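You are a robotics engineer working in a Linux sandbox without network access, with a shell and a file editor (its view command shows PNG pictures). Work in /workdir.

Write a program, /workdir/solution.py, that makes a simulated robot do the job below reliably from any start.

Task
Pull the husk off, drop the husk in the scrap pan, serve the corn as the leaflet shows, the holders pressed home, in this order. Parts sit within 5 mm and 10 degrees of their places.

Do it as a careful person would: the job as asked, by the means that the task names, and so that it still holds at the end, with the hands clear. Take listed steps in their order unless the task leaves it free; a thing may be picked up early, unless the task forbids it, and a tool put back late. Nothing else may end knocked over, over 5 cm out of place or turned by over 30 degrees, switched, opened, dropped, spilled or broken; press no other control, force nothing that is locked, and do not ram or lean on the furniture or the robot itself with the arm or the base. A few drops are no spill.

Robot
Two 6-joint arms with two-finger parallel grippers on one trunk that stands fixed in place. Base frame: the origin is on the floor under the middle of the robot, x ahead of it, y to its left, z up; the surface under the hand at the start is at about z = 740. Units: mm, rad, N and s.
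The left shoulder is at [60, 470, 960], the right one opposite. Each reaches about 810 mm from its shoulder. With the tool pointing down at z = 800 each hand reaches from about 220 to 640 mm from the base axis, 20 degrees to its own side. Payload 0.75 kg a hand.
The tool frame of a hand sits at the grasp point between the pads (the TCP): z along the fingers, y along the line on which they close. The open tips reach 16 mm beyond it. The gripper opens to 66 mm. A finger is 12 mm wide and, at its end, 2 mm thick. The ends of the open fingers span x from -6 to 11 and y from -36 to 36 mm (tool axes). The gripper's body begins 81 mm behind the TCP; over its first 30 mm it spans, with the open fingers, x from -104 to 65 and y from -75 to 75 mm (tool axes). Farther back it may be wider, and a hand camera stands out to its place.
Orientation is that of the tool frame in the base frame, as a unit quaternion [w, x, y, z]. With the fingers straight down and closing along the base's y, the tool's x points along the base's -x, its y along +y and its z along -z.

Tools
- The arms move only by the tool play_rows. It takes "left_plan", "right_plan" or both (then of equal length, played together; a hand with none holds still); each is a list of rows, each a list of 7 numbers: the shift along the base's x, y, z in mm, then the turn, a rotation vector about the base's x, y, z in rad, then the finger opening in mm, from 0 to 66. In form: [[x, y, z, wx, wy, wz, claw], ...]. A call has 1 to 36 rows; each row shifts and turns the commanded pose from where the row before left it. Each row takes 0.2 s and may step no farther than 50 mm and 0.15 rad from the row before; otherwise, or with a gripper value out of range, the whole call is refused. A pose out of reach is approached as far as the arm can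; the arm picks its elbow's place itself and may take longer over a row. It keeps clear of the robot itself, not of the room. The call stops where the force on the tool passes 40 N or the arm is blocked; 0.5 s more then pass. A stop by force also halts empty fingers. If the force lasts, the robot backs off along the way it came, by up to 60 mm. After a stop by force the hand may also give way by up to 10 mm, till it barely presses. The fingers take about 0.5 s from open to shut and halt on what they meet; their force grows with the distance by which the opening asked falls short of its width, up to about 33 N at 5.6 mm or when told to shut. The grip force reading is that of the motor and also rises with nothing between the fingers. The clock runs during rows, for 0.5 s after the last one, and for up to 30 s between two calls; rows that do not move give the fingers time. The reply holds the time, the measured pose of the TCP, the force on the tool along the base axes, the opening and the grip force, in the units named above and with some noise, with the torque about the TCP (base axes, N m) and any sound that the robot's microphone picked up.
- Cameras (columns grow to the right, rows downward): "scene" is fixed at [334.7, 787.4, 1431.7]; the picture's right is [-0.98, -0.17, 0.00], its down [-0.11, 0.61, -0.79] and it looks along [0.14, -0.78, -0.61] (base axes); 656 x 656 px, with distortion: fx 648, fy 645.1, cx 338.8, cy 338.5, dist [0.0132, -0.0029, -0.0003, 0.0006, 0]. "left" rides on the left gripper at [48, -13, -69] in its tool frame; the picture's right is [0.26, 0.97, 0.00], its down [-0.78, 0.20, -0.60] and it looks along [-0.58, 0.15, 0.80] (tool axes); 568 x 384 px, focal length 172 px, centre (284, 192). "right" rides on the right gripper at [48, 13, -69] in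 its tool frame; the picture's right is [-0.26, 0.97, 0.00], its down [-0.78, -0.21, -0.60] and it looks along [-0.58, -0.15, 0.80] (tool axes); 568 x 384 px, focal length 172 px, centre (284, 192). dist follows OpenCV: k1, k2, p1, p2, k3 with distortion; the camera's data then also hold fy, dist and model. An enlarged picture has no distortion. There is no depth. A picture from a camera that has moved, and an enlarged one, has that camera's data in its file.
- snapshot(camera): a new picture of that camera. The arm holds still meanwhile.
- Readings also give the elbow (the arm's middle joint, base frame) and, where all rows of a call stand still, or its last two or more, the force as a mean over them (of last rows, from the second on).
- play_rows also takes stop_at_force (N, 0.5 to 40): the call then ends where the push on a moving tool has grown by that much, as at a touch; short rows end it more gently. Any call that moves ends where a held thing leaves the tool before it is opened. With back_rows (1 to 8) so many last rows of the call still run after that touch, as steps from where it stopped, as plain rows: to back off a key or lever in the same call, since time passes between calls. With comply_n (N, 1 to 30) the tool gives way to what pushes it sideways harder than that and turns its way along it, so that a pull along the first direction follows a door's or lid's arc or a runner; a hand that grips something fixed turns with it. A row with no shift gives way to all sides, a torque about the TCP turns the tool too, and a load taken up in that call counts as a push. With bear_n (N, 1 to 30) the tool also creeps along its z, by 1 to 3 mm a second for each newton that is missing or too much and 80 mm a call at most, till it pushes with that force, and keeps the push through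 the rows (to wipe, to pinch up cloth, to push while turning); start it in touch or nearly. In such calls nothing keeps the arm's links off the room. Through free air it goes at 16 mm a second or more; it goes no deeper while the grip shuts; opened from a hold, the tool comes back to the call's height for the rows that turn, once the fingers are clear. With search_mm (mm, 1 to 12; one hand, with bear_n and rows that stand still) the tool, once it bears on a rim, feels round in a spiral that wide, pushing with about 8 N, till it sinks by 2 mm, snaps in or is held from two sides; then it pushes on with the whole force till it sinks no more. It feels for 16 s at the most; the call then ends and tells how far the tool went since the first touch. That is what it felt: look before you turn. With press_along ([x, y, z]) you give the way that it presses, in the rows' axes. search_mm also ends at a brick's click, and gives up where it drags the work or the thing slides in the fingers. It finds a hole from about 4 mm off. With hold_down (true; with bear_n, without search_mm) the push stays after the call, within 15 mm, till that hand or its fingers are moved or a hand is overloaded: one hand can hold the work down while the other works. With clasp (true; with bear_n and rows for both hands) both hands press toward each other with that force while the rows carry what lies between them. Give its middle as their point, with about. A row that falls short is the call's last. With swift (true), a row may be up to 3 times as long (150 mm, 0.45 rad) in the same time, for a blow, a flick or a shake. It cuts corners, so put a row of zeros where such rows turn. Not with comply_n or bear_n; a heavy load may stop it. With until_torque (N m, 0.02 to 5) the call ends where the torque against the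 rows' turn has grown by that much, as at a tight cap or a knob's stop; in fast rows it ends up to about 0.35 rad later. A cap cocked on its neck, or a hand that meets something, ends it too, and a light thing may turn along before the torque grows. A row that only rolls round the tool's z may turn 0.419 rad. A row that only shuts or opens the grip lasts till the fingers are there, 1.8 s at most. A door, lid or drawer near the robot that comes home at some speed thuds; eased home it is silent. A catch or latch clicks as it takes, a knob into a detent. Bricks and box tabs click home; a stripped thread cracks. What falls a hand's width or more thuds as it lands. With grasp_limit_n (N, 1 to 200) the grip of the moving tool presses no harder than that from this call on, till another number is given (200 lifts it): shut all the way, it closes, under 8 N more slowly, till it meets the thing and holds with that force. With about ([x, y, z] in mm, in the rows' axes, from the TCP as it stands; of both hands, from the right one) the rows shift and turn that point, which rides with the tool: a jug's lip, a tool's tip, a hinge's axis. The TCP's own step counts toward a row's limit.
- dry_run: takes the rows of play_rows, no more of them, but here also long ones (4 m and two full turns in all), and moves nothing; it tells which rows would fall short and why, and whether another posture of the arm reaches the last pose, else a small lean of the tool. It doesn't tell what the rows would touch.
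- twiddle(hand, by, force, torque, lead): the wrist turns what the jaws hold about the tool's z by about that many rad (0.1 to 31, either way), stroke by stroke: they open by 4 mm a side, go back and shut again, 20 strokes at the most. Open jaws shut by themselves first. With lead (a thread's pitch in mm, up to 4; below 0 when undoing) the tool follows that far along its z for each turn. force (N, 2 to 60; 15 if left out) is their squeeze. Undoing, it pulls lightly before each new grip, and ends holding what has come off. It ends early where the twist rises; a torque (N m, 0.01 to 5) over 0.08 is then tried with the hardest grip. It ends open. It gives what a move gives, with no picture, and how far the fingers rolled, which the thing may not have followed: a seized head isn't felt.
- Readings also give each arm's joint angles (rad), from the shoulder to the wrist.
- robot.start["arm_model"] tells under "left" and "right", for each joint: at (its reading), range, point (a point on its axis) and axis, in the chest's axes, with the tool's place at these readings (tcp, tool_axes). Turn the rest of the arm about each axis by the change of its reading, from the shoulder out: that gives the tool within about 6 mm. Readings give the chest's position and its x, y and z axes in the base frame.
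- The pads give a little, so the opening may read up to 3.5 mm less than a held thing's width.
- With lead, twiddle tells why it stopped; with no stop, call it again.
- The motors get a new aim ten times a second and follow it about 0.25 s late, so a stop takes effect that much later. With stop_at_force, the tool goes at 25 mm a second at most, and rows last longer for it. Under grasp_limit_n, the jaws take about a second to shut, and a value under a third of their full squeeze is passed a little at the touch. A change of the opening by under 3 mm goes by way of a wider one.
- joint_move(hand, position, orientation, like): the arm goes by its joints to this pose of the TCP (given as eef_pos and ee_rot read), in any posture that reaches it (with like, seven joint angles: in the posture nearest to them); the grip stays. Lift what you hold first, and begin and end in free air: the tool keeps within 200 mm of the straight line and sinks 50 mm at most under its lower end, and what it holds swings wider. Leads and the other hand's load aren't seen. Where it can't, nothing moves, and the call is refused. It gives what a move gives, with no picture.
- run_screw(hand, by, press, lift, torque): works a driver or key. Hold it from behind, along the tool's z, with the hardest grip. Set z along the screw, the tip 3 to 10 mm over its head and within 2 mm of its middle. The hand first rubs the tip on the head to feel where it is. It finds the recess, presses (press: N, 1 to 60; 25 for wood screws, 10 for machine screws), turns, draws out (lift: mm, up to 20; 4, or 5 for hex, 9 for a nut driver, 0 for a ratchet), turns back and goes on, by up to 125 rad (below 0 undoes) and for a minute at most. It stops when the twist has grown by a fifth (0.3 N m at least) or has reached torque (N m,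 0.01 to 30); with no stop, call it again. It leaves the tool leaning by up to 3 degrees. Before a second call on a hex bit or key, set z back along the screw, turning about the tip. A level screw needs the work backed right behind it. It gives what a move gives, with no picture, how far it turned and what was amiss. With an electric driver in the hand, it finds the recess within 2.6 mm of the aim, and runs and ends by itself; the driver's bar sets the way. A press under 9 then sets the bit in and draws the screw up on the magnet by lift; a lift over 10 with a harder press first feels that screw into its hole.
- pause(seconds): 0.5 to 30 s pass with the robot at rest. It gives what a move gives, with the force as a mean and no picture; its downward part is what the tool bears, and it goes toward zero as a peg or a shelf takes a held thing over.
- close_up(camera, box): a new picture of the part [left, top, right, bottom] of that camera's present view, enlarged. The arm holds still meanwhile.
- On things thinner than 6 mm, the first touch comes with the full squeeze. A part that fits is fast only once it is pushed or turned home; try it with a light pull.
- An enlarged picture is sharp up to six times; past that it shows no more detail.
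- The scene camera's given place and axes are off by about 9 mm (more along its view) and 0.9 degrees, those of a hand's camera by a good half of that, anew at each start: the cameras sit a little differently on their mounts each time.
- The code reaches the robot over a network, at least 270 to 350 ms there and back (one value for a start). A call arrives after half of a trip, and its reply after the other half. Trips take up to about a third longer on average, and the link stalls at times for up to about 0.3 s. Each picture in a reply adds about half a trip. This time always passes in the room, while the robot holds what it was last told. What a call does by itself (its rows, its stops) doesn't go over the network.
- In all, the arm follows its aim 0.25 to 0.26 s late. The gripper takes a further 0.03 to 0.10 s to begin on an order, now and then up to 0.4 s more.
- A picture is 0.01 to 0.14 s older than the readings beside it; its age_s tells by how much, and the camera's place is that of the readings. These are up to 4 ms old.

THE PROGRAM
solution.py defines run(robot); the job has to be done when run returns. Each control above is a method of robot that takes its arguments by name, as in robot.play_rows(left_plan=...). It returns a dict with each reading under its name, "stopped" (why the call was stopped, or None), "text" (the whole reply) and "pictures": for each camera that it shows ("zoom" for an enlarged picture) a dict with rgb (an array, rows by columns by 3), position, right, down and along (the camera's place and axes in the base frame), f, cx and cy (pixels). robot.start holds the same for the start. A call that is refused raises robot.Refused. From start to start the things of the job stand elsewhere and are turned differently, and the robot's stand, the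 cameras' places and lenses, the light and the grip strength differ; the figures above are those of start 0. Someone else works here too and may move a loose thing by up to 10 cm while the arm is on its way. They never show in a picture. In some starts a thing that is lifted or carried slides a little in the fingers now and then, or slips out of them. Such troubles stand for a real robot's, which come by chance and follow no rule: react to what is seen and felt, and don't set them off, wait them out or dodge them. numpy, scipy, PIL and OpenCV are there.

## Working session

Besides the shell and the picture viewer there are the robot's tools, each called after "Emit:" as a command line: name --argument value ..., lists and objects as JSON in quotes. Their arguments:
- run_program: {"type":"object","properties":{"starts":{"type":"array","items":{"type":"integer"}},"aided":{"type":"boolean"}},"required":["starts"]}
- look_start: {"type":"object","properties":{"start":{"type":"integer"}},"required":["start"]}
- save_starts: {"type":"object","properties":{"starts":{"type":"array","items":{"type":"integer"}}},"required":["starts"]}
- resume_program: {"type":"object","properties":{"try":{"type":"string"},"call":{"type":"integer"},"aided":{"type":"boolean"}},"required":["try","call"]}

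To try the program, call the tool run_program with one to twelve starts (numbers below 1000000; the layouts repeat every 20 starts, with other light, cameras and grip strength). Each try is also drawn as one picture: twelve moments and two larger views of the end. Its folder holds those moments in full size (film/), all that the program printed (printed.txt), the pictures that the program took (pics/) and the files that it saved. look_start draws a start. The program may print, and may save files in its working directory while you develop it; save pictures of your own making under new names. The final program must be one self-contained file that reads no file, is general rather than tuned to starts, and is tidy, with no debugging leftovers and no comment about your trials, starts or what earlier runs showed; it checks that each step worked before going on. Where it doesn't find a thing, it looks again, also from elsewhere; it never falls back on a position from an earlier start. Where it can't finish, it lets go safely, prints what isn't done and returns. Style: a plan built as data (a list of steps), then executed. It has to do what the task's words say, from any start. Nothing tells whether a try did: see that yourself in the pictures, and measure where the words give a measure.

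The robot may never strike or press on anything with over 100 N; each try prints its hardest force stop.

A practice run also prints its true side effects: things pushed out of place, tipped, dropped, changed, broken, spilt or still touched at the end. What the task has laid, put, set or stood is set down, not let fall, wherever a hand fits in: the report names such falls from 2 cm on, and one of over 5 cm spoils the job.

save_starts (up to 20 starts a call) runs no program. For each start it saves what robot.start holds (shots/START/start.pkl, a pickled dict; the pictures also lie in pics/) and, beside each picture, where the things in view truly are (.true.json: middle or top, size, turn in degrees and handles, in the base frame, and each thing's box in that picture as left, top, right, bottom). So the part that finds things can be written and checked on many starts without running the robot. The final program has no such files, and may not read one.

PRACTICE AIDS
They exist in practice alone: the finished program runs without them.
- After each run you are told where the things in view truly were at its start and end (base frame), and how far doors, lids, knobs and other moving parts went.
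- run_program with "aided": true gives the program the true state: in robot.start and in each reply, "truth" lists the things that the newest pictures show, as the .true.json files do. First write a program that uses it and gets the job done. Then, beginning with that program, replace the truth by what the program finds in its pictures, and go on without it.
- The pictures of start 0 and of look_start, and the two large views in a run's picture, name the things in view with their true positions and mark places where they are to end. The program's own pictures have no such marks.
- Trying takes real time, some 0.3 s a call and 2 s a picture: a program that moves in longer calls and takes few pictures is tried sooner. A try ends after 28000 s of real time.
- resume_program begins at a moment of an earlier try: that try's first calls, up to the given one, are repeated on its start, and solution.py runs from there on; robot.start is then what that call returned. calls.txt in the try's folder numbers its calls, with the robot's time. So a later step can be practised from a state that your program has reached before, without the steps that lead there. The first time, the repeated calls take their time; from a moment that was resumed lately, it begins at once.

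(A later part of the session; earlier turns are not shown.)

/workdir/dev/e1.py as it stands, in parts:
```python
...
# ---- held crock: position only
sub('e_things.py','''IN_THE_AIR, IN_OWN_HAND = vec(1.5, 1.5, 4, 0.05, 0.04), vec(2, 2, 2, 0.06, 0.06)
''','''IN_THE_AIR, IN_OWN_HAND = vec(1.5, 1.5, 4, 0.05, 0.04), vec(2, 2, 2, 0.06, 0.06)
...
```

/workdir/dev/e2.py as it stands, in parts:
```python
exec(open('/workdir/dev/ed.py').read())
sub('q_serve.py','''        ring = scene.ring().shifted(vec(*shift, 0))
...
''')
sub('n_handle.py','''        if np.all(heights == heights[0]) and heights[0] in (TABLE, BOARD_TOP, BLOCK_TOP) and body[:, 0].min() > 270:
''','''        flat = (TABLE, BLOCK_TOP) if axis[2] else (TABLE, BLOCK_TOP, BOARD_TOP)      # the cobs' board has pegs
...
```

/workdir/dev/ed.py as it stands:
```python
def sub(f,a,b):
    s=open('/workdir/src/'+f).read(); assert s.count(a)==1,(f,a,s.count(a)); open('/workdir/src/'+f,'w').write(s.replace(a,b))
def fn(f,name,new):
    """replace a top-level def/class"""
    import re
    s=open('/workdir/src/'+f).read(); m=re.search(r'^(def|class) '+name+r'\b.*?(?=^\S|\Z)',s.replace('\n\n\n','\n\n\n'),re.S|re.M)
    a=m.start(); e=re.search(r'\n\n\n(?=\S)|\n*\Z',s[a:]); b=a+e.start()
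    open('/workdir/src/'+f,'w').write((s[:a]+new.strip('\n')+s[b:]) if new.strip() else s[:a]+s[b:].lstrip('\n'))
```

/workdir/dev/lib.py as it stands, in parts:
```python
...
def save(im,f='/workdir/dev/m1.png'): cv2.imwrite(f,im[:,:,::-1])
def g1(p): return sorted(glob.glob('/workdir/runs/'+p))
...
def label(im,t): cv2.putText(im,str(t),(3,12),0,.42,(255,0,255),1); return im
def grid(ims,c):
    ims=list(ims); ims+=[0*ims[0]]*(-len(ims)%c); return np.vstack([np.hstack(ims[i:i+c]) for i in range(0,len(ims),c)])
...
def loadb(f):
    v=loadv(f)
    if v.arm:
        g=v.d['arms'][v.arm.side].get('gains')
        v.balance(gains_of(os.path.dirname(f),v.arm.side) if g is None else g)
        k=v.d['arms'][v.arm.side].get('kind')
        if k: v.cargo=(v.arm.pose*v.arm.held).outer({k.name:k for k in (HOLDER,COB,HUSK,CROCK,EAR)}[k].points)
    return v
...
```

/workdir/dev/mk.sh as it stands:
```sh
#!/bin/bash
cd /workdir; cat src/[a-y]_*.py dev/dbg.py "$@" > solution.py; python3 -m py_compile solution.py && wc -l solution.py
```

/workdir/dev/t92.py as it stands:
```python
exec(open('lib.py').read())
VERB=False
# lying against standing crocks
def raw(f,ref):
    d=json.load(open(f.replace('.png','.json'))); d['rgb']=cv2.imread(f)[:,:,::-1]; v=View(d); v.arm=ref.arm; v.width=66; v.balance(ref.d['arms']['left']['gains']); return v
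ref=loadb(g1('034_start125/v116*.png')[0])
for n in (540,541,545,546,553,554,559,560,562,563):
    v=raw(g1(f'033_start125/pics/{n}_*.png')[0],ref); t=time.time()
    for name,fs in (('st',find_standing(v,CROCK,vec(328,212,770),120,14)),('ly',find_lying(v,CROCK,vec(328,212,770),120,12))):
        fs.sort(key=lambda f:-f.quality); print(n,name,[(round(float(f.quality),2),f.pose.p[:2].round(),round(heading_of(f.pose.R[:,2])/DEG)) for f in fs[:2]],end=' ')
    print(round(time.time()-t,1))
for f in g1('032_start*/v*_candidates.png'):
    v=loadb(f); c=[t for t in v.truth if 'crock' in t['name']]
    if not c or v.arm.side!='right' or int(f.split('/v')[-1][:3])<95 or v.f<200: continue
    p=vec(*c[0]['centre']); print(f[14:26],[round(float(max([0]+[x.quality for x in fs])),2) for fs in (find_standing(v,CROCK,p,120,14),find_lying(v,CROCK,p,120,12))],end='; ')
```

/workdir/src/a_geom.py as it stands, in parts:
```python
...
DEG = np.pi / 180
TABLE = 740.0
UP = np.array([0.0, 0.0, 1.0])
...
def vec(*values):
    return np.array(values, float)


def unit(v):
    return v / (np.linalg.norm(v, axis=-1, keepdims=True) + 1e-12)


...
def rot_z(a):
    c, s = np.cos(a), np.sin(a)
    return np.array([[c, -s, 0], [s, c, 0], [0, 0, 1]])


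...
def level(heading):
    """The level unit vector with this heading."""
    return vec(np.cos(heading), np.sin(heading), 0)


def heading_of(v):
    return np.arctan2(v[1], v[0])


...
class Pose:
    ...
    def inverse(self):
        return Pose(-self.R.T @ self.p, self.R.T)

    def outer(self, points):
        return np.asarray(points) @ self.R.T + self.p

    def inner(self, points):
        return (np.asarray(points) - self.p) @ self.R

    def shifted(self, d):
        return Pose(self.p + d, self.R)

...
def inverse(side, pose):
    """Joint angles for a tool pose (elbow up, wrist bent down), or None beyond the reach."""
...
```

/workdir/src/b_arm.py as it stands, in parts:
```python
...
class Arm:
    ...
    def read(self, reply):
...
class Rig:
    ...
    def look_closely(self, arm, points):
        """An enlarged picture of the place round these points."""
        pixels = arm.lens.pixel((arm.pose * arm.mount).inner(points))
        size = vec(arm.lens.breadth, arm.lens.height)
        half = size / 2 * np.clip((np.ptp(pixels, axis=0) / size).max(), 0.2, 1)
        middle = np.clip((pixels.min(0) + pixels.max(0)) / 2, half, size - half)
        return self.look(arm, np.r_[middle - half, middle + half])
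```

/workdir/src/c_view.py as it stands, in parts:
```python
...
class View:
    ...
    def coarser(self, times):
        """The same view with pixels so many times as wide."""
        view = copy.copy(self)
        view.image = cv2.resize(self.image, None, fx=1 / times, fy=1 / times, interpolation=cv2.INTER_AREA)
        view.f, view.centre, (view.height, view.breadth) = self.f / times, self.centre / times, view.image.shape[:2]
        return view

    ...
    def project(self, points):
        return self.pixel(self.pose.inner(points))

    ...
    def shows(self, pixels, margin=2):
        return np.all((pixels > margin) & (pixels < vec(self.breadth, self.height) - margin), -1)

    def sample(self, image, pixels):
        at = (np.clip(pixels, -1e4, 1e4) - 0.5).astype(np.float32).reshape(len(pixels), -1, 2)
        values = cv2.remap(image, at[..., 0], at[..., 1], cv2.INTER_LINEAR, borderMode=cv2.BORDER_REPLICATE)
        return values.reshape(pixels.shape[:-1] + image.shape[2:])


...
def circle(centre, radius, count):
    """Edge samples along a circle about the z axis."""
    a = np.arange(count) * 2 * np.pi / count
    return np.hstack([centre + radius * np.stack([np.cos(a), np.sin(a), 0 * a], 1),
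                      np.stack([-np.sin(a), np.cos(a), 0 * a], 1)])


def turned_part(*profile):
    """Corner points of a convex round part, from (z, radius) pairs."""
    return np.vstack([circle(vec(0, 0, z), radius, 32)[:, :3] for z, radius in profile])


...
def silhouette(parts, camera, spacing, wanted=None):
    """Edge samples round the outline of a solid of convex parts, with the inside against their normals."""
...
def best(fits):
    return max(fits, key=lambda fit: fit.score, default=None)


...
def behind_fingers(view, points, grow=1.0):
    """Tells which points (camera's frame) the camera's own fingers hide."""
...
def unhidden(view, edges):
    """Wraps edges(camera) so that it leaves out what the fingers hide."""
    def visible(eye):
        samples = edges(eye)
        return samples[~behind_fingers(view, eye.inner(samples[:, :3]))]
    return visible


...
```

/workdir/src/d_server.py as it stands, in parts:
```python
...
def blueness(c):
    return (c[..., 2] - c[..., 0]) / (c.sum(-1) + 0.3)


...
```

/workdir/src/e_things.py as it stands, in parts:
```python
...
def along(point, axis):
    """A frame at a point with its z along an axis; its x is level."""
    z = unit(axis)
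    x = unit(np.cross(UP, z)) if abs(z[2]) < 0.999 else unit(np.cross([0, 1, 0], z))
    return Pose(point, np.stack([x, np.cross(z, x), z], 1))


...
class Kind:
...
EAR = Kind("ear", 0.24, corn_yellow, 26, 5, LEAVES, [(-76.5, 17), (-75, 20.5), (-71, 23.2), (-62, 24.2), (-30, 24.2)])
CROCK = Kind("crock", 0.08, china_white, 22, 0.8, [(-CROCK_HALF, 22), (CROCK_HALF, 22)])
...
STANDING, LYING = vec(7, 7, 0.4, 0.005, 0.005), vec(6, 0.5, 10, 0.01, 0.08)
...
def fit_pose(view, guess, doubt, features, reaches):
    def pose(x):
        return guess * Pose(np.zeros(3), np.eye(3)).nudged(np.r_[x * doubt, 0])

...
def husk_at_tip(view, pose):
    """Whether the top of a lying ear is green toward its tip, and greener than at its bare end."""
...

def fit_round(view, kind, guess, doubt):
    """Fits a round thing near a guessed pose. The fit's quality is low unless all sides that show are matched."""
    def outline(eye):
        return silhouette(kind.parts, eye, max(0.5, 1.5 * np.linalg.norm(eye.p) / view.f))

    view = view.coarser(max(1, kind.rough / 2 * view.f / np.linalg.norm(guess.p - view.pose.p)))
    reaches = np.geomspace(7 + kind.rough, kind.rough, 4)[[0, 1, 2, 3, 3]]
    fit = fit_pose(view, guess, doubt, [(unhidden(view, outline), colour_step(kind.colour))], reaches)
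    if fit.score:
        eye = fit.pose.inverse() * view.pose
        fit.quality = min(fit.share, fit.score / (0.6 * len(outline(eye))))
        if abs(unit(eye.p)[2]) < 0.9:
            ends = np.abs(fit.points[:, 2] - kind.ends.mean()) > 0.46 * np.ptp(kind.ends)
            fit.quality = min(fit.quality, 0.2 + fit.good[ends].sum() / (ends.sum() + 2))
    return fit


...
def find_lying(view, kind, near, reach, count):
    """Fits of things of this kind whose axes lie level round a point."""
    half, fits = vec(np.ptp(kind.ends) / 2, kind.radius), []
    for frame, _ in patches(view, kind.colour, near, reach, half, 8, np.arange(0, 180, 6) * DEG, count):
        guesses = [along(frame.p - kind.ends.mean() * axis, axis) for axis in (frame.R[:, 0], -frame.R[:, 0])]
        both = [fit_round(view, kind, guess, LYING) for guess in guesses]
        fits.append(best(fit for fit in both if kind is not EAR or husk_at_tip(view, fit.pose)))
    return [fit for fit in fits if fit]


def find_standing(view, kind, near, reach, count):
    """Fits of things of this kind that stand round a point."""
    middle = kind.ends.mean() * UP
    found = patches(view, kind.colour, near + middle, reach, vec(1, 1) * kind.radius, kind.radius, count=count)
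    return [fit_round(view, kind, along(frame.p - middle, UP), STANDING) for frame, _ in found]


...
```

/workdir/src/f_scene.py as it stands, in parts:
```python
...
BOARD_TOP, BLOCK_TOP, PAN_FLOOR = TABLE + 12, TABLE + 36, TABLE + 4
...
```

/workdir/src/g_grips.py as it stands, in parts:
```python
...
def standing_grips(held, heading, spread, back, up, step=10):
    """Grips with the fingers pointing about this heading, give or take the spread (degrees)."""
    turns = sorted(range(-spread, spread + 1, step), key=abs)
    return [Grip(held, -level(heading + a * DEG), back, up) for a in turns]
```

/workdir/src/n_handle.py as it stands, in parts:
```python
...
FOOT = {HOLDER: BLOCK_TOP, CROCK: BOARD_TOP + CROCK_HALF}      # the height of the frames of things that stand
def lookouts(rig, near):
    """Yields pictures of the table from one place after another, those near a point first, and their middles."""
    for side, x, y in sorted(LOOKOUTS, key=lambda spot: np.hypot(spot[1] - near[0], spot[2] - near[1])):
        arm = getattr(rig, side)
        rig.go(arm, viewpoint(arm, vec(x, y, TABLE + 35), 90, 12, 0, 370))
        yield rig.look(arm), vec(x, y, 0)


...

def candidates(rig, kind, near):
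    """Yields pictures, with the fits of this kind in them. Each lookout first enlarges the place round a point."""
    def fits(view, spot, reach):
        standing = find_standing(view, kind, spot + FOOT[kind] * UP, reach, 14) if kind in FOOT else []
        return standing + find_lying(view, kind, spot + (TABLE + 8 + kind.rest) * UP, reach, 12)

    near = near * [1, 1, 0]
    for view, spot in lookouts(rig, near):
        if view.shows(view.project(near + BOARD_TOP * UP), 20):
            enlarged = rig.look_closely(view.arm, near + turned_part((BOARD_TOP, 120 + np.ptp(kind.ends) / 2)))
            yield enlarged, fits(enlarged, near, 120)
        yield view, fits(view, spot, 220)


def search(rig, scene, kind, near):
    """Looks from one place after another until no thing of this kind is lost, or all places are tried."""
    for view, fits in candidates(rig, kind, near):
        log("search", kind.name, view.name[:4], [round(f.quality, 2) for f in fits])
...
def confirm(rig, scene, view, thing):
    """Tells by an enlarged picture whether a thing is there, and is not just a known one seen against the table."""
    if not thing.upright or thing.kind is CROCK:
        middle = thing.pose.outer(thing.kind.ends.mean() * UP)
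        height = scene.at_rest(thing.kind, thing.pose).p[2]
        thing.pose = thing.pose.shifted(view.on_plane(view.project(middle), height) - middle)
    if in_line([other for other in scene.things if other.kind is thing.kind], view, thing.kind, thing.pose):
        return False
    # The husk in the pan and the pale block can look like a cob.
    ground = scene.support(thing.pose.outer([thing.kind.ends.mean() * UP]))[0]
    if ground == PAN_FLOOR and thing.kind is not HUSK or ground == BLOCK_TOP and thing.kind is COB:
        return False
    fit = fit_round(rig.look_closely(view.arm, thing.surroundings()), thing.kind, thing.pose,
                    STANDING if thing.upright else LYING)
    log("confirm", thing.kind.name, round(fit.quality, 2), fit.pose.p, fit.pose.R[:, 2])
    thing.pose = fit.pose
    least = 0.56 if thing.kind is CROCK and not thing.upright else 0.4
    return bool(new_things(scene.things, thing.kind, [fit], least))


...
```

View /workdir/dev/m1.png

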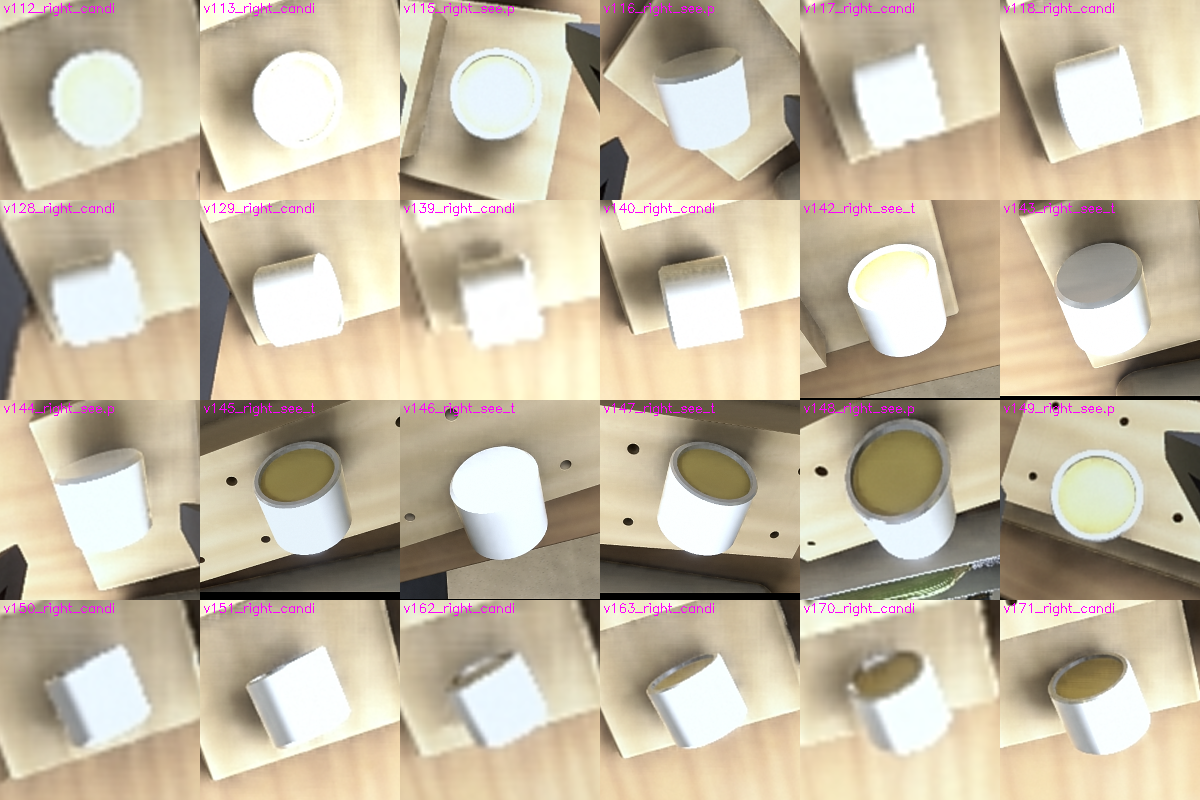

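```bash
cd /workdir; python3 - <<'EOF'
exec(open('/workdir/dev/ed.py').read())
sub('e_things.py', '''    view = view.coarser(max(1, kind.rough / 2 * view.f / np.linalg.norm(guess.p - view.pose.p)))
    reaches = np.geomspace(7 + kind.rough''', '''    if kind is CROCK and abs(guess.R[2, 2]) < 0.5:
        return fit_tipped(view, guess)
    view = view.coarser(max(1, kind.rough / 2 * view.f / np.linalg.norm(guess.p - view.pose.p)))
    reaches = np.geomspace(7 + kind.rough''')
sub('e_things.py', '''def fit_round(view, kind, guess, doubt):
''', '''def whiter_than_ground(view, pose):
    """Whether the upper side of a lying crock is paler than most of what is seen round it."""
    def paleness(points):
        c = view.sample(view.image, view.project(points))
        return c.min(-1) - 0.5 * np.ptp(c, axis=-1)

    side = pose.outer([(x, 20, z) for x in range(-10, 11, 5) for z in range(-10, 11, 5)])
    ground = along(pose.p, view.pose.p - pose.p).outer(circle(0, 38, 36)[:, :3])
    return np.median(paleness(side)) > np.percentile(paleness(ground), 70) + 0.06


def fit_tipped(view, guess):
    """Fits the crock lying on its side. In the shade it is darker than the wood, so any edge counts."""
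    def outline(eye):
        return silhouette(CROCK.parts, eye, 1.5 * np.linalg.norm(eye.p) / view.f)

    def any_step(profile):
        return np.linalg.norm(profile[:, 2:] - profile[:, :-2], axis=-1)

    def fitted(pose, reaches):
        return fit_pose(view, pose, LYING * [1, 1, 1, 1, 3], [(unhidden(view, outline), any_step)], reaches)

    view = view.coarser(max(1, 0.6 * view.f / np.linalg.norm(guess.p - view.pose.p)))
    turns = range(-60, 91, 30) if whiter_than_ground(view, guess) else [0]
    fit = best(fitted(along(guess.p, rot_z(a * DEG) @ guess.R[:, 2]), (8, 5, 3, 2, 1.3)) for a in turns)
    fit.quality = fit.score / len(outline(fit.pose.inverse() * view.pose)) * whiter_than_ground(view, fit.pose)
    return fit


def fit_round(view, kind, guess, doubt):
''')
fn('n_handle.py', 'candidates', '''
def candidates(rig, kind, near):
    """Yields pictures, with the fits of this kind in them. Each lookout first enlarges the place round a point."""
    def fits(view, spot, reach):
        standing = find_standing(view, kind, spot + FOOT[kind] * UP, reach, 14) if kind in FOOT else []
        if kind is CROCK:
            yield view, standing
        lying = find_lying(view, kind, spot + (TABLE + 8 + kind.rest) * UP, reach, 12)
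        yield view, lying if kind is CROCK else standing + lying

    near = near * [1, 1, 0]
    for view, spot in lookouts(rig, near):
        if view.shows(view.project(near + BOARD_TOP * UP), 20):
            enlarged = rig.look_closely(view.arm, near + turned_part((BOARD_TOP, 120 + np.ptp(kind.ends) / 2)))
            yield from fits(enlarged, near, 120)
        yield from fits(view, spot, 220)
''')
EOF
cd dev; cat > t94.py <<'EOF'
exec(open('lib.py').read())
VERB=False
out=[]
for f in [f for f in g1('036_start125/v*.png') if ('see_top' in f or '_see.' in f or 'candidates' in f)][:34]+[f for f in g1('032_start*/v*_candidates.png') if int(f.split('/v')[-1][:3])>95][1::4]:
    v=loadb(f); c=[t for t in v.truth if 'crock' in t['name']]
    if not c: continue
    p=vec(*c[0]['centre']); px=v.project(p)
    if not v.shows(px,10) or behind_fingers(v,v.pose.inner(p[None]))[0]: continue
    t=time.time(); fs=find_lying(v,CROCK,p+[15,10,0],200 if v.f<200 and 'cand' in f else 120,12)
    on=[x for x in fs if np.linalg.norm(x.pose.p-p)<25]; off=[x.quality for x in fs if x not in on]
    b=max(on,key=lambda x:x.quality,default=None)
    print(f[14:17],f.split('/')[-1][:4],'S' if p[2] in (770,794) else 'L',round(v.f),b and (round(float(b.quality),2),(b.pose.p-p)[:2].round(),round(heading_of(b.pose.R[:,2])/DEG)%180),round(float(max(off+[0])),2),round(time.time()-t,1))
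EOF
python3 t94.py; python3 t92.py | head -10 | sed 's/.*ly/ly/'
```

```text
036 v112 S 172 (0.41, array([ 0., -0.]), 31) 0.53 1.7
036 v113 S 472 (0.19, array([-1.,  0.]), 18) 0.49 1.5
036 v115 S 172 (0.31, array([-0.,  3.]), 85) 0.36 1.3
036 v116 L 172 (0.36, array([7., 1.]), 57) 0.21 0.7
036 v117 L 172 (0.8, array([ 1., -1.]), 1) 0.5 1.8
036 v118 L 479 (0.53, array([ 1., -2.]), 0) 0.44 1.0
036 v128 L 172 (0.75, array([ 0., -1.]), 179) 0.54 2.0
036 v129 L 606 (0.7, array([ 0., -1.]), 0) 0.5 1.3
036 v139 L 172 (0.6, array([  1., -13.]), 3) 0.55 1.6
036 v140 L 717 (0.41, array([  0., -11.]), 3) 0.36 1.0
036 v142 L 856 (0.3, array([-7., -3.]), 92) 0.0 0.8
036 v143 L 857 (0.43, array([-5.,  1.]), 94) 0.25 1.1
036 v144 L 172 (0.33, array([5., 2.]), 90) 0.46 0.9
036 v145 L 864 (0.0, array([21., -2.]), 88) 0.0 0.6
036 v146 L 856 (0.77, array([-4.,  0.]), 0) 0.0 0.7
036 v147 L 856 (0.32, array([17.,  3.]), 1) 0.28 0.9
036 v148 L 172 None 0.3 0.9
036 v149 S 172 (0.42, array([-4.,  1.]), 25) 0.11 0.7
036 v150 L 172 (0.55, array([ 4., -3.]), 10) 0.52 1.8
036 v151 L 476 (0.51, array([ 0., -1.]), 103) 0.44 1.2
036 v162 L 172 (0.58, array([ 4., -3.]), 174) 0.72 1.9
036 v163 L 606 (0.34, array([-0., -2.]), 13) 0.51 1.2
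036 v170 L 172 (0.38, array([ 12., -17.]), 17) 0.46 1.7
036 v171 L 710 (0.22, array([  5., -10.]), 11) 0.21 0.9
036 v178 L 172 (0.44, array([  2., -10.]), 108) 0.63 2.1
036 v179 L 717 (0.53, array([-1., -4.]), 100) 0.28 1.7
036 v182 L 172 None 0.67 1.6
036 v183 L 857 (0.16, array([  7., -18.]), 101) 0.32 1.2
032 v102 S 465 (0.26, array([6., 6.]), 139) 0.51 1.3
032 v101 S 486 (0.32, array([-5.,  2.]), 0) 0.28 0.9
032 v104 S 496 (0.27, array([-3., -3.]), 173) 0.33 1.3
032 v101 S 493 (0.28, array([1., 0.]), 74) 0.18 0.9
032 v107 S 496 (0.27, array([-9., -2.]), 87) 0.55 1.3
032 v100 S 485 (0.27, array([-6., -2.]), 176) 0.35 1.3
032 v137 S 481 (0.28, array([1., 2.]), 48) 0.53 1.1
ly [(0.84, array([337., 202.]), 60), (0.35, array([214., 191.]), -23)] 1.2
ly [(0.8, array([337., 202.]), 60), (0.25, array([211., 192.]), 85)] 1.1
ly [(0.6, array([331., 207.]), -119), (0.48, array([212., 174.]), 100)] 0.9
ly [(0.55, array([332., 208.]), -120), (0.39, array([212., 175.]), -80)] 1.1
ly [(0.78, array([349., 210.]), 59), (0.29, array([295., 327.]), -163)] 0.9
ly [(0.67, array([349., 210.]), 59), (0.0, array([427., 164.]), 85)] 0.8
ly [(0.55, array([323., 198.]), -119), (0.2, array([258., 148.]), 46)] 0.8
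ly [(0.51, array([323., 199.]), 60), (0.12, array([320., 189.]), -22)] 1.0
ly [(0.62, array([337., 216.]), -123), (0.36, array([225., 162.]), 4)] 0.9
ly [(0.56, array([339., 219.]), -121), (0.0, array([251., 161.]), -87)] 0.9
```

```bash
cd /workdir/dev; cat > t95.py <<'EOF'
exec(open('lib.py').read())
VERB=False
ims=[]
for n,h in ((118,0),(140,0),(142,0),(143,0),(144,0),(145,180),(148,180),(151,100),(163,100),(171,100),(179,100),(116,-30)):
    v=loadb(g1(f'036_start125/v{n}*.png')[0]); p=vec(*[t for t in v.truth if 'crock' in t['name']][0]['centre'])
    fit=fit_tipped(v,along(p,level(h*DEG))); k=max(1,0.6*v.f/np.linalg.norm(p-v.pose.p))
    px=v.project(fit.pose.p); r=45*v.f/np.linalg.norm(p-v.pose.p); s=130/r
    im=cv2.warpAffine(v.rgb,np.array([[s,0,130-s*(px[0]-.5)],[0,s,130-s*(px[1]-.5)]]),(260,260),flags=cv2.INTER_CUBIC)
    for q,g in zip(fit.at*k,fit.good): cv2.circle(im,tuple((130+s*(q-px)).astype(int)),2,(255,0,255) if g else (255,0,0),-1)
    for q in v.project(fit.pose.outer(fit.points)): cv2.circle(im,tuple((130+s*(q-px)).astype(int)),1,(0,0,255),-1)
    ims.append(label(im,f'{n} {fit.quality:.2f} {fit.share:.2f} {heading_of(fit.pose.R[:,2])/DEG:.0f}'))
save(grid(ims,4))
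EOF
python3 t95.py
```

```text
(no output)
```

View /workdir/dev/m1.png

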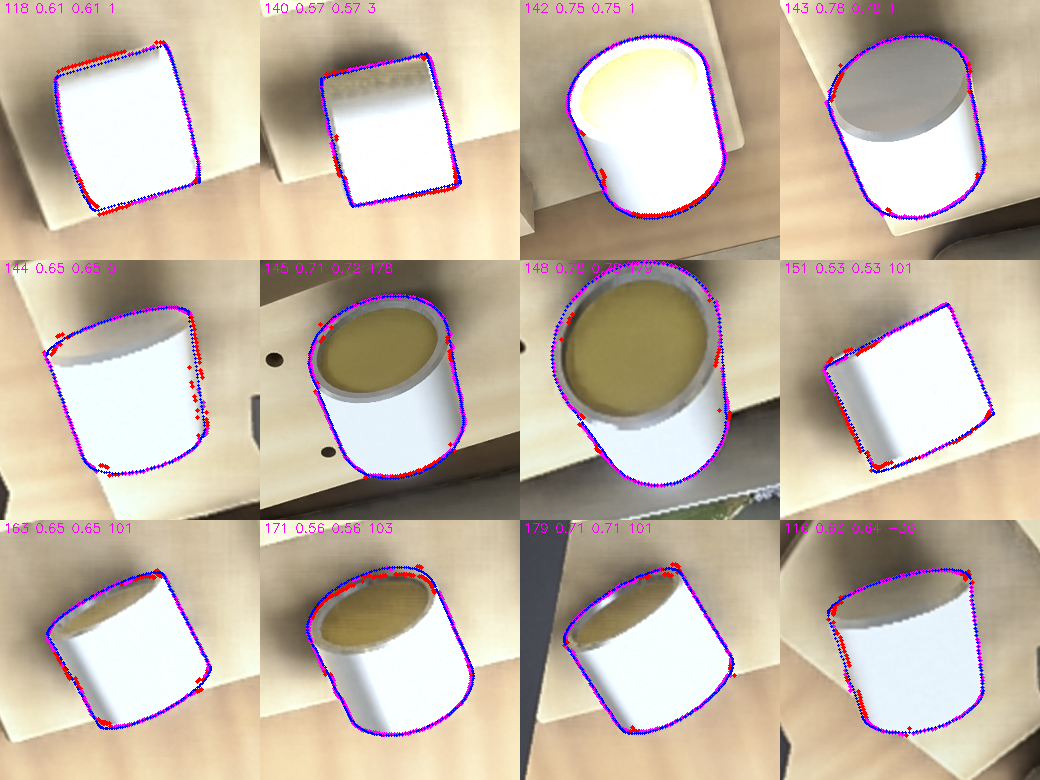

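```bash
cd /workdir; python3 - <<'EOF'
exec(open('/workdir/dev/ed.py').read())
fn('e_things.py', 'whiter_than_ground', '''
def whiter_than_ground(view, pose):
    """Whether the upper side of a lying crock is white, and paler than most of what is seen round it."""
    def paleness(c):
        return c.min(-1) - 0.5 * np.ptp(c, axis=-1)

    side = pose.outer([(x, 20, z) for x in range(-10, 11, 5) for z in range(-10, 11, 5)])
    ground = along(pose.p, view.pose.p - pose.p).outer(circle(0, 38, 36)[:, :3])
    side, ground = (view.sample(view.image, view.project(points)) for points in (side, ground))
    white = abs(np.median(blueness(side))) < 0.035
    return white and np.median(paleness(side)) > np.percentile(paleness(ground), 80) + 0.06
''')
fn('e_things.py', 'fit_tipped', '''
def fit_tipped(view, guess):
    """Fits the crock lying on its side, in any direction. In the shade it is darker than wood, so any edge counts."""
    def outline(eye):
        return silhouette(CROCK.parts, eye, 1.5 * np.linalg.norm(eye.p) / view.f)

    def any_step(profile):
        return np.linalg.norm(profile[:, 2:] - profile[:, :-2], axis=-1)

    def best_shifted(pose):
        edges = outline(pose.inverse() * view.pose)
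        points = pose.outer(edges[:, :3]) + shifts[:, None]
        across = 1.3 * unit(np.cross(edges[:, 3:] @ pose.R.T, pose.p - view.pose.p))
        inner, outer = (view.sample(view.image, view.project(points + way * across)) for way in (1, -1))
        return pose.shifted(shifts[np.sqrt(np.linalg.norm(inner - outer, axis=-1).clip(0, 0.2)).mean(1).argmax()])

    view = view.coarser(max(1, 0.6 * view.f / np.linalg.norm(guess.p - view.pose.p)))
    shifts = np.array([(x, y, 0) for x in range(-16, 17, 2) for y in range(-16, 17, 2)])
    starts = [best_shifted(along(guess.p, rot_z(a * DEG) @ guess.R[:, 2])) for a in range(-80, 90, 20)]
    fit = best(fit_pose(view, pose, LYING * [1, 1, 1, 1, 3], [(unhidden(view, outline), any_step)], (3, 2, 1.3, 1.3))
               for pose in [pose for pose in starts if whiter_than_ground(view, pose)] or [guess])
    fit.quality = fit.score / len(outline(fit.pose.inverse() * view.pose)) * whiter_than_ground(view, fit.pose)
    return fit
''')
sub('e_things.py', '''        both = [fit_round(view, kind, guess, LYING) for guess in guesses]
''', '''        both = [fit_round(view, kind, guess, LYING) for guess in guesses[:1 if kind is CROCK else 2]]
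''')
EOF
cd dev; python3 t94.py | awk '{printf "%s; ", $0}' | sed 's/array//g; s/  */ /g'; python3 t92.py | head -10 | sed 's/.*ly/ly/; s/array//g' | tr '\n' ' '
```

```text
036 v112 S 172 (0.46, ([-2., -0.]), 157) 0.57 0.9; 036 v113 S 472 (0.21, ([-2., -1.]), 46) 0.38 0.7; 036 v115 S 172 (0.33, ([-2., 1.]), 39) 0.4 0.6; 036 v116 L 172 (0.64, ([1., 2.]), 150) 0.16 0.6; 036 v117 L 172 (0.8, ([ 1., -1.]), 0) 0.57 0.9; 036 v118 L 479 (0.6, ([ 1., -3.]), 0) 0.32 0.8; 036 v128 L 172 (0.75, ([ 0., -1.]), 179) 0.55 1.0; 036 v129 L 606 (0.56, ([-0., -1.]), 177) 0.5 0.8; 036 v139 L 172 (0.76, ([ 1., -3.]), 2) 0.46 0.8; 036 v140 L 717 (0.65, ([ 0., -2.]), 0) 0.32 0.9; 036 v142 L 856 (0.54, ([-2., 2.]), 7) 0.0 0.7; 036 v143 L 857 (0.76, ([2., 2.]), 1) 0.0 0.8; 036 v144 L 172 (0.65, ([1., 2.]), 1) 0.47 0.7; 036 v145 L 864 (0.46, ([5., 1.]), 6) 0.0 0.8; 036 v146 L 856 (0.77, ([-4., 0.]), 0) 0.0 0.6; 036 v147 L 856 (0.53, ([4., 3.]), 1) 0.0 0.8; 036 v148 L 172 None 0.45 0.6; 036 v149 S 172 (0.43, ([-4., 0.]), 24) 0.27 0.6; 036 v150 L 172 (0.76, ([ 0., -0.]), 101) 0.55 0.9; 036 v151 L 476 (0.46, ([ 4., -3.]), 10) 0.35 0.7; 036 v162 L 172 (0.69, ([0., 0.]), 95) 0.6 0.9; 036 v163 L 606 (0.66, ([-1., -0.]), 101) 0.47 0.8; 036 v170 L 172 (0.7, ([ 0., -3.]), 26) 0.45 0.8; 036 v171 L 710 (0.55, ([-0., -1.]), 104) 0.0 0.8; 036 v178 L 172 (0.65, ([ 0., -2.]), 114) 0.66 0.9; 036 v179 L 717 (0.61, ([-2., 0.]), 100) 0.47 0.9; 036 v182 L 172 (0.64, ([-2., -3.]), 104) 0.7 0.9; 036 v183 L 857 (0.62, ([-2., -2.]), 101) 0.49 0.8; 032 v102 S 465 (0.25, ([4., 5.]), 128) 0.35 0.7; 032 v101 S 486 (0.25, ([-7., 5.]), 81) 0.32 0.7; 032 v104 S 496 (0.41, ([ -4., -12.]), 176) 0.52 0.7; 032 v101 S 493 (0.3, ([ 4., -0.]), 148) 0.35 0.7; 032 v107 S 496 (0.32, ([-8., -0.]), 51) 0.38 0.8; 032 v100 S 485 (0.26, ([-7.,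 -2.]), 173) 0.42 0.8; 032 v137 S 481 (0.29, ([1., 2.]), 47) 0.37 0.8; ly [(0.84, ([337., 202.]), 60), (0.51, ([335., 197.]), 143)] 0.6 ly [(0.8, ([337., 202.]), 60), (0.2, ([338., 194.]), 121)] 0.9 ly [(0.68, ([333., 211.]), 58), (0.26, ([332., 196.]), -171)] 0.6 ly [(0.65, ([333., 211.]), 61), (0.17, ([332., 196.]), 18)] 0.8 ly [(0.78, ([349., 210.]), 59), (0.0, ([294., 326.]), 18)] 0.5 ly [(0.66, ([349., 210.]), 59), (0.24, ([351., 202.]), 165)] 0.8 ly [(0.67, ([325., 203.]), 61), (0.0, ([256., 151.]), 135)] 0.5 ly [(0.75, ([325., 202.]), 61), (0.0, ([274., 203.]), 178)] 0.8 ly [(0.67, ([340., 221.]), 58), (0.33, ([350., 208.]), 155)] 0.6 ly [(0.41, ([339., 219.]), 66), (0.14, ([351., 202.]), -142)] 0.8 
```

```bash
cd /workdir; python3 - <<'EOF'
exec(open('/workdir/dev/ed.py').read())
sub('e_things.py', '''def fit_tipped(view, guess):
    """Fits the crock lying on its side, in any direction. In the shade it is darker than wood, so any edge counts."""
''', '''def fit_tipped(view, guess, turns=(0,)):
    """Fits the crock lying on its side, trying these turns. In the shade it is darker than wood, so any edge counts."""
''')
sub('e_things.py', '''for a in range(-80, 90, 20)]
''', '''for a in turns]
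''')
sub('e_things.py', '''    fit.quality = fit.score / len(outline(fit.pose.inverse() * view.pose)) * whiter_than_ground(view, fit.pose)
''', '''    if fit.score:
        worst_side = min(part.mean() for part in np.array_split(fit.good, 5))
        shown = fit.score / len(outline(fit.pose.inverse() * view.pose))
        fit.quality = min(shown, 0.3 + worst_side) * whiter_than_ground(view, fit.pose)
''')
sub('e_things.py', '''        both = [fit_round(view, kind, guess, LYING) for guess in guesses[:1 if kind is CROCK else 2]]
        fits.append(best(fit for fit in both if kind is not EAR or husk_at_tip(view, fit.pose)))
''', '''        both = (fit_round(view, kind, guess, LYING) for guess in guesses)
        fits.append(fit_tipped(view, guesses[0], range(-80, 90, 20)) if kind is CROCK else
                    best(fit for fit in both if kind is not EAR or husk_at_tip(view, fit.pose)))
''')
EOF
cd dev; cat > t96.py <<'EOF'
exec(open('lib.py').read())
VERB=False
for n,h in ((118,0),(140,0),(142,0),(143,0),(144,0),(145,180),(146,180),(147,180),(148,180),(151,100),(163,100),(171,100),(179,100),(116,-30)):
    v=loadb(g1(f'036_start125/v{n}*.png')[0]); p=vec(*[t for t in v.truth if 'crock' in t['name']][0]['centre'])
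    fit=fit_tipped(v,along(p+[4,-3,0],level((h+7)*DEG))); print(n,round(fit.quality,2),round(fit.share,2),round(heading_of(fit.pose.R[:,2])/DEG),end='; ')
EOF
python3 t96.py; echo; python3 t94.py | awk '{printf "%s; ", $0}' | sed 's/array([^)]*)//g; s/  */ /g; s/ [0-9.]*; /; /g'
```

```text
118 0.6 0.6 4; 140 0.55 0.55 4; 142 0.68 0.74 1; 143 0.78 0.78 1; 144 0.54 0.54 4; 145 0.7 0.7 -179; 146 0.74 0.76 180; 147 0.5 0.5 -173; 148 0.54 0.54 -176; 151 0.55 0.55 102; 163 0.35 0.35 106; 171 0.39 0.57 103; 179 0.7 0.7 101; 116 0.64 0.64 -30; 
036 v112 S 172 (0.46, , 157) 0.56; 036 v113 S 472 (0.21, , 46) 0.38; 036 v115 S 172 (0.33, , 39) 0.34; 036 v116 L 172 (0.64, , 150) 0.16; 036 v117 L 172 (0.8, , 0) 0.55; 036 v118 L 479 (0.3, , 0) 0.32; 036 v128 L 172 (0.63, , 179) 0.55; 036 v129 L 606 (0.56, , 177) 0.5; 036 v139 L 172 (0.76, , 2) 0.42; 036 v140 L 717 (0.65, , 0) 0.3; 036 v142 L 856 (0.51, , 7) 0.0; 036 v143 L 857 (0.76, , 1) 0.0; 036 v144 L 172 (0.59, , 1) 0.47; 036 v145 L 864 (0.46, , 6) 0.0; 036 v146 L 856 (0.77, , 0) 0.0; 036 v147 L 856 (0.52, , 173) 0.0; 036 v148 L 172 None 0.45; 036 v149 S 172 (0.43, , 24) 0.27; 036 v150 L 172 (0.76, , 101) 0.55; 036 v151 L 476 (0.46, , 10) 0.35; 036 v162 L 172 (0.69, , 95) 0.6; 036 v163 L 606 (0.66, , 101) 0.44; 036 v170 L 172 (0.7, , 26) 0.45; 036 v171 L 710 (0.41, , 104) 0.0; 036 v178 L 172 (0.65, , 114) 0.63; 036 v179 L 717 (0.32, , 100) 0.47; 036 v182 L 172 (0.64, , 104) 0.51; 036 v183 L 857 (0.3, , 101) 0.37; 032 v102 S 465 (0.25, , 128) 0.35; 032 v101 S 486 (0.25, , 81) 0.32; 032 v104 S 496 (0.41, , 176) 0.44; 032 v101 S 493 (0.3, , 148) 0.35; 032 v107 S 496 (0.32, , 51) 0.36; 032 v100 S 485 (0.26, , 173) 0.36; 032 v137 S 481 (0.29, , 47) 0.37; 
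```

```bash
cd /workdir; python3 - <<'EOF'
exec(open('/workdir/dev/ed.py').read())
sub('e_things.py', '''    if fit.score:
        worst_side = min(part.mean() for part in np.array_split(fit.good, 5))
        shown = fit.score / len(outline(fit.pose.inverse() * view.pose))
        fit.quality = min(shown, 0.3 + worst_side) * whiter_than_ground(view, fit.pose)
''', '''    fit.quality = fit.score / len(outline(fit.pose.inverse() * view.pose)) * whiter_than_ground(view, fit.pose)
''')
sub('e_things.py', 'turns=(0,)', 'turns=range(-12, 13, 4)')
sub('e_things.py', 'range(-80, 90, 20)) if kind', 'range(-90, 90, 10)) if kind')
EOF
cd dev; python3 t96.py; cat > t97.py <<'EOF'
exec(open('lib.py').read())
VERB=False
ims=[]
for f in [f for f in g1('036_start125/v*candidates.png')][:26]+[f for f in g1('032_start*/v*_candidates.png') if int(f.split('/v')[-1][:3])>95][1::2]:
    v=loadb(f); c=[t for t in v.truth if 'crock' in t['name']]
    if not c or v.f<200: continue
    p=vec(*c[0]['centre'])
    fs=[x for x in find_lying(v,CROCK,p+[15,10,0],120,12) if np.linalg.norm(x.pose.p-p)>25 and x.quality>0.38]
    for fit in fs[:1]:
        k=max(1,0.6*v.f/np.linalg.norm(fit.pose.p-v.pose.p)); px=v.project(fit.pose.p); s=80/(55*v.f/np.linalg.norm(fit.pose.p-v.pose.p))
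        im=cv2.warpAffine(v.rgb,np.array([[s,0,80-s*(px[0]-.5)],[0,s,80-s*(px[1]-.5)]]),(160,160),flags=cv2.INTER_CUBIC)
        for q in v.project(fit.pose.outer(fit.points)): cv2.circle(im,tuple((80+s*(q-px)).astype(int)),1,(0,0,255),-1)
        ims.append(label(im,f'{fit.quality:.2f}'))
save(grid(ims[:14],7))
EOF
python3 t97.py
```

```text
118 0.6 0.6 4; 140 0.65 0.65 -2; 142 0.74 0.74 1; 143 0.78 0.78 1; 144 0.65 0.65 0; 145 0.71 0.71 178; 146 0.76 0.76 180; 147 0.7 0.7 -179; 148 0.78 0.78 179; 151 0.55 0.55 102; 163 0.66 0.66 101; 171 0.58 0.58 102; 179 0.7 0.71 101; 116 0.64 0.64 -30; 
```

View /workdir/dev/m1.png

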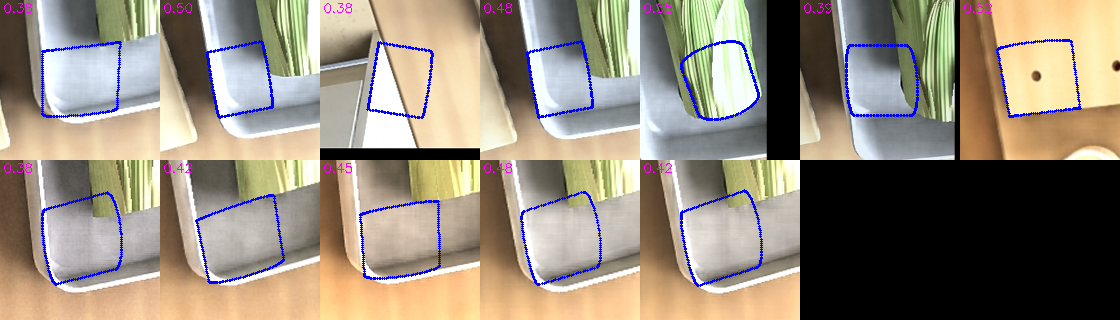

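```bash
cd /workdir; sed -i 's/least = 0.56 if thing.kind is CROCK/least = 0.54 if thing.kind is CROCK/' src/n_handle.py; sed -i 's/^CASES = .*/CASES = [((370, -385), 100), ((360, -370), -100), ((370, -385), 10), ((330, 190), 60), ((330, 190), -60), ((330, 190), 180), ((330, 190), 0)]/' dev/r20.py; dev/mk.sh dev/r20.py
```

```text
2747 solution.py
```

Emit:
resume_program --try "034_start125" --call 464 --aided true

```text
start 125: the program ran to its end; ended at 1424 s after 277 calls; force stops 0; side effects: none; picture: runs/037_start125/film.png
truly, at the start (base frame, mm): husk middle [330.0, 315.0, 778.0], turned -91.0 degrees; scrap pan inside top [529.0, -263.0, 744.0], turned 87.0 degrees; corn server middle [441.0, 15.0, 749.0], turned -81.0 degrees; trimmed cob middle [330.0, 248.0, 778.0], turned 91.0 degrees; trimmed cob middle [407.0, 257.0, 774.0], turned -95.0 degrees; trimmed cob middle [484.0, 257.0, 774.0], turned -95.0 degrees; trimmed cob middle [561.0, 257.0, 774.0], turned -96.0 degrees; butter crock middle [376.0, -374.0, 770.0], turned -86.0 degrees; corn holder middle [338.0, -173.0, 786.0], turned -86.0 degrees; corn holder middle [341.0, -219.0, 786.0], turned -86.0 degrees; corn holder middle [344.0, -264.0, 786.0], turned -86.0 degrees; corn holder middle [347.0, -310.0, 786.0], turned -86.0 degrees; corn holder middle [386.0, -170.0, 786.0], turned -86.0 degrees; corn holder middle [389.0, -215.0, 786.0], turned -86.0 degrees; corn holder middle [392.0, -261.0, 786.0], turned -86.0 degrees; corn holder middle [395.0, -307.0, 786.0], turned -86.0 degrees
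truly, at the end (base frame, mm): husk middle [526.0, -259.0, 771.0], turned 180.0 degrees; scrap pan inside top [529.0, -263.0, 744.0], turned 87.0 degrees; corn server middle [435.0, 31.0, 749.0], turned -81.0 degrees; trimmed cob middle [311.0, 12.0, 770.0], turned -119.0 degrees; trimmed cob middle [374.0, 20.0, 771.0], turned 9.0 degrees; trimmed cob middle [437.0, 31.0, 771.0], turned 9.0 degrees; trimmed cob middle [500.0, 42.0, 770.0], turned -136.0 degrees; butter crock middle [346.0, -216.0, 794.0], turned 48.0 degrees; corn holder middle [326.0, -72.0, 770.0], turned -170.0 degrees; corn holder middle [387.0, -65.0, 770.0], turned -171.0 degrees; corn holder middle [451.0, -53.0, 770.0], turned -171.0 degrees; corn holder middle [515.0, -42.0, 770.0], turned -171.0 degrees; corn holder middle [296.0, 96.0, 770.0], turned 3.0 degrees; corn holder middle [360.0, 104.0, 770.0], turned -47.0 degrees; corn holder middle [424.0, 115.0, 771.0], turned 9.0 degrees; corn holder middle [486.0, 126.0, 770.0], turned 10.0 degrees
from /workdir/runs/034_start125/state464.pkl 0.2
[869s #485] LAID [ 374. -380.  774.] 100
[898s #499] TROUBLE Trouble('the crock is not where it was')
[951s #530] RESULT None [array([ 337.8, -217.5,  794. ])] [[338.0, -219.0, 794.0]]
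[974s #538] INJECT FAILED Trouble('a move was cut short: stopped in row 8 (right hand): the held thing left the tool; the commanded pose is now the measured one')
[993s #548] RESULT None [array([ 342.2, -219.1,  793.8])] [[343.0, -219.0, 794.0]]
[1040s #569] LAID [ 374. -290.  798.] -20
[1072s #586] LAID [ 362. -380.  774.] 10
[1183s #639] RESULT None [array([ 338.8, -219.2,  794. ])] [[340.0, -221.0, 794.0]]
[1200s #644] INJECT FAILED Trouble('no lay')
[1236s #660] RESULT None [array([ 337. , -216.9,  794. ])] [[338.0, -218.0, 794.0]]
[1257s #668] INJECT FAILED Trouble('no lay')
[1291s #683] RESULT None [array([ 338.1, -217.9,  794. ])] [[341.0, -219.0, 794.0]]
[1311s #690] INJECT FAILED Trouble('no lay')
[1347s #706] RESULT None [array([ 337.3, -218. ,  794. ])] [[338.0, -220.0, 794.0]]
[1371s #716] INJECT FAILED Trouble('no lay')
[1407s #732] RESULT None [array([ 337.3, -218.7,  794. ])] [[339.0, -219.0, 794.0]]
[1424s #741] end a move was cut short: stopped in row 9 (right hand): the held thing left the tool; the commanded pose is now the measured one
```

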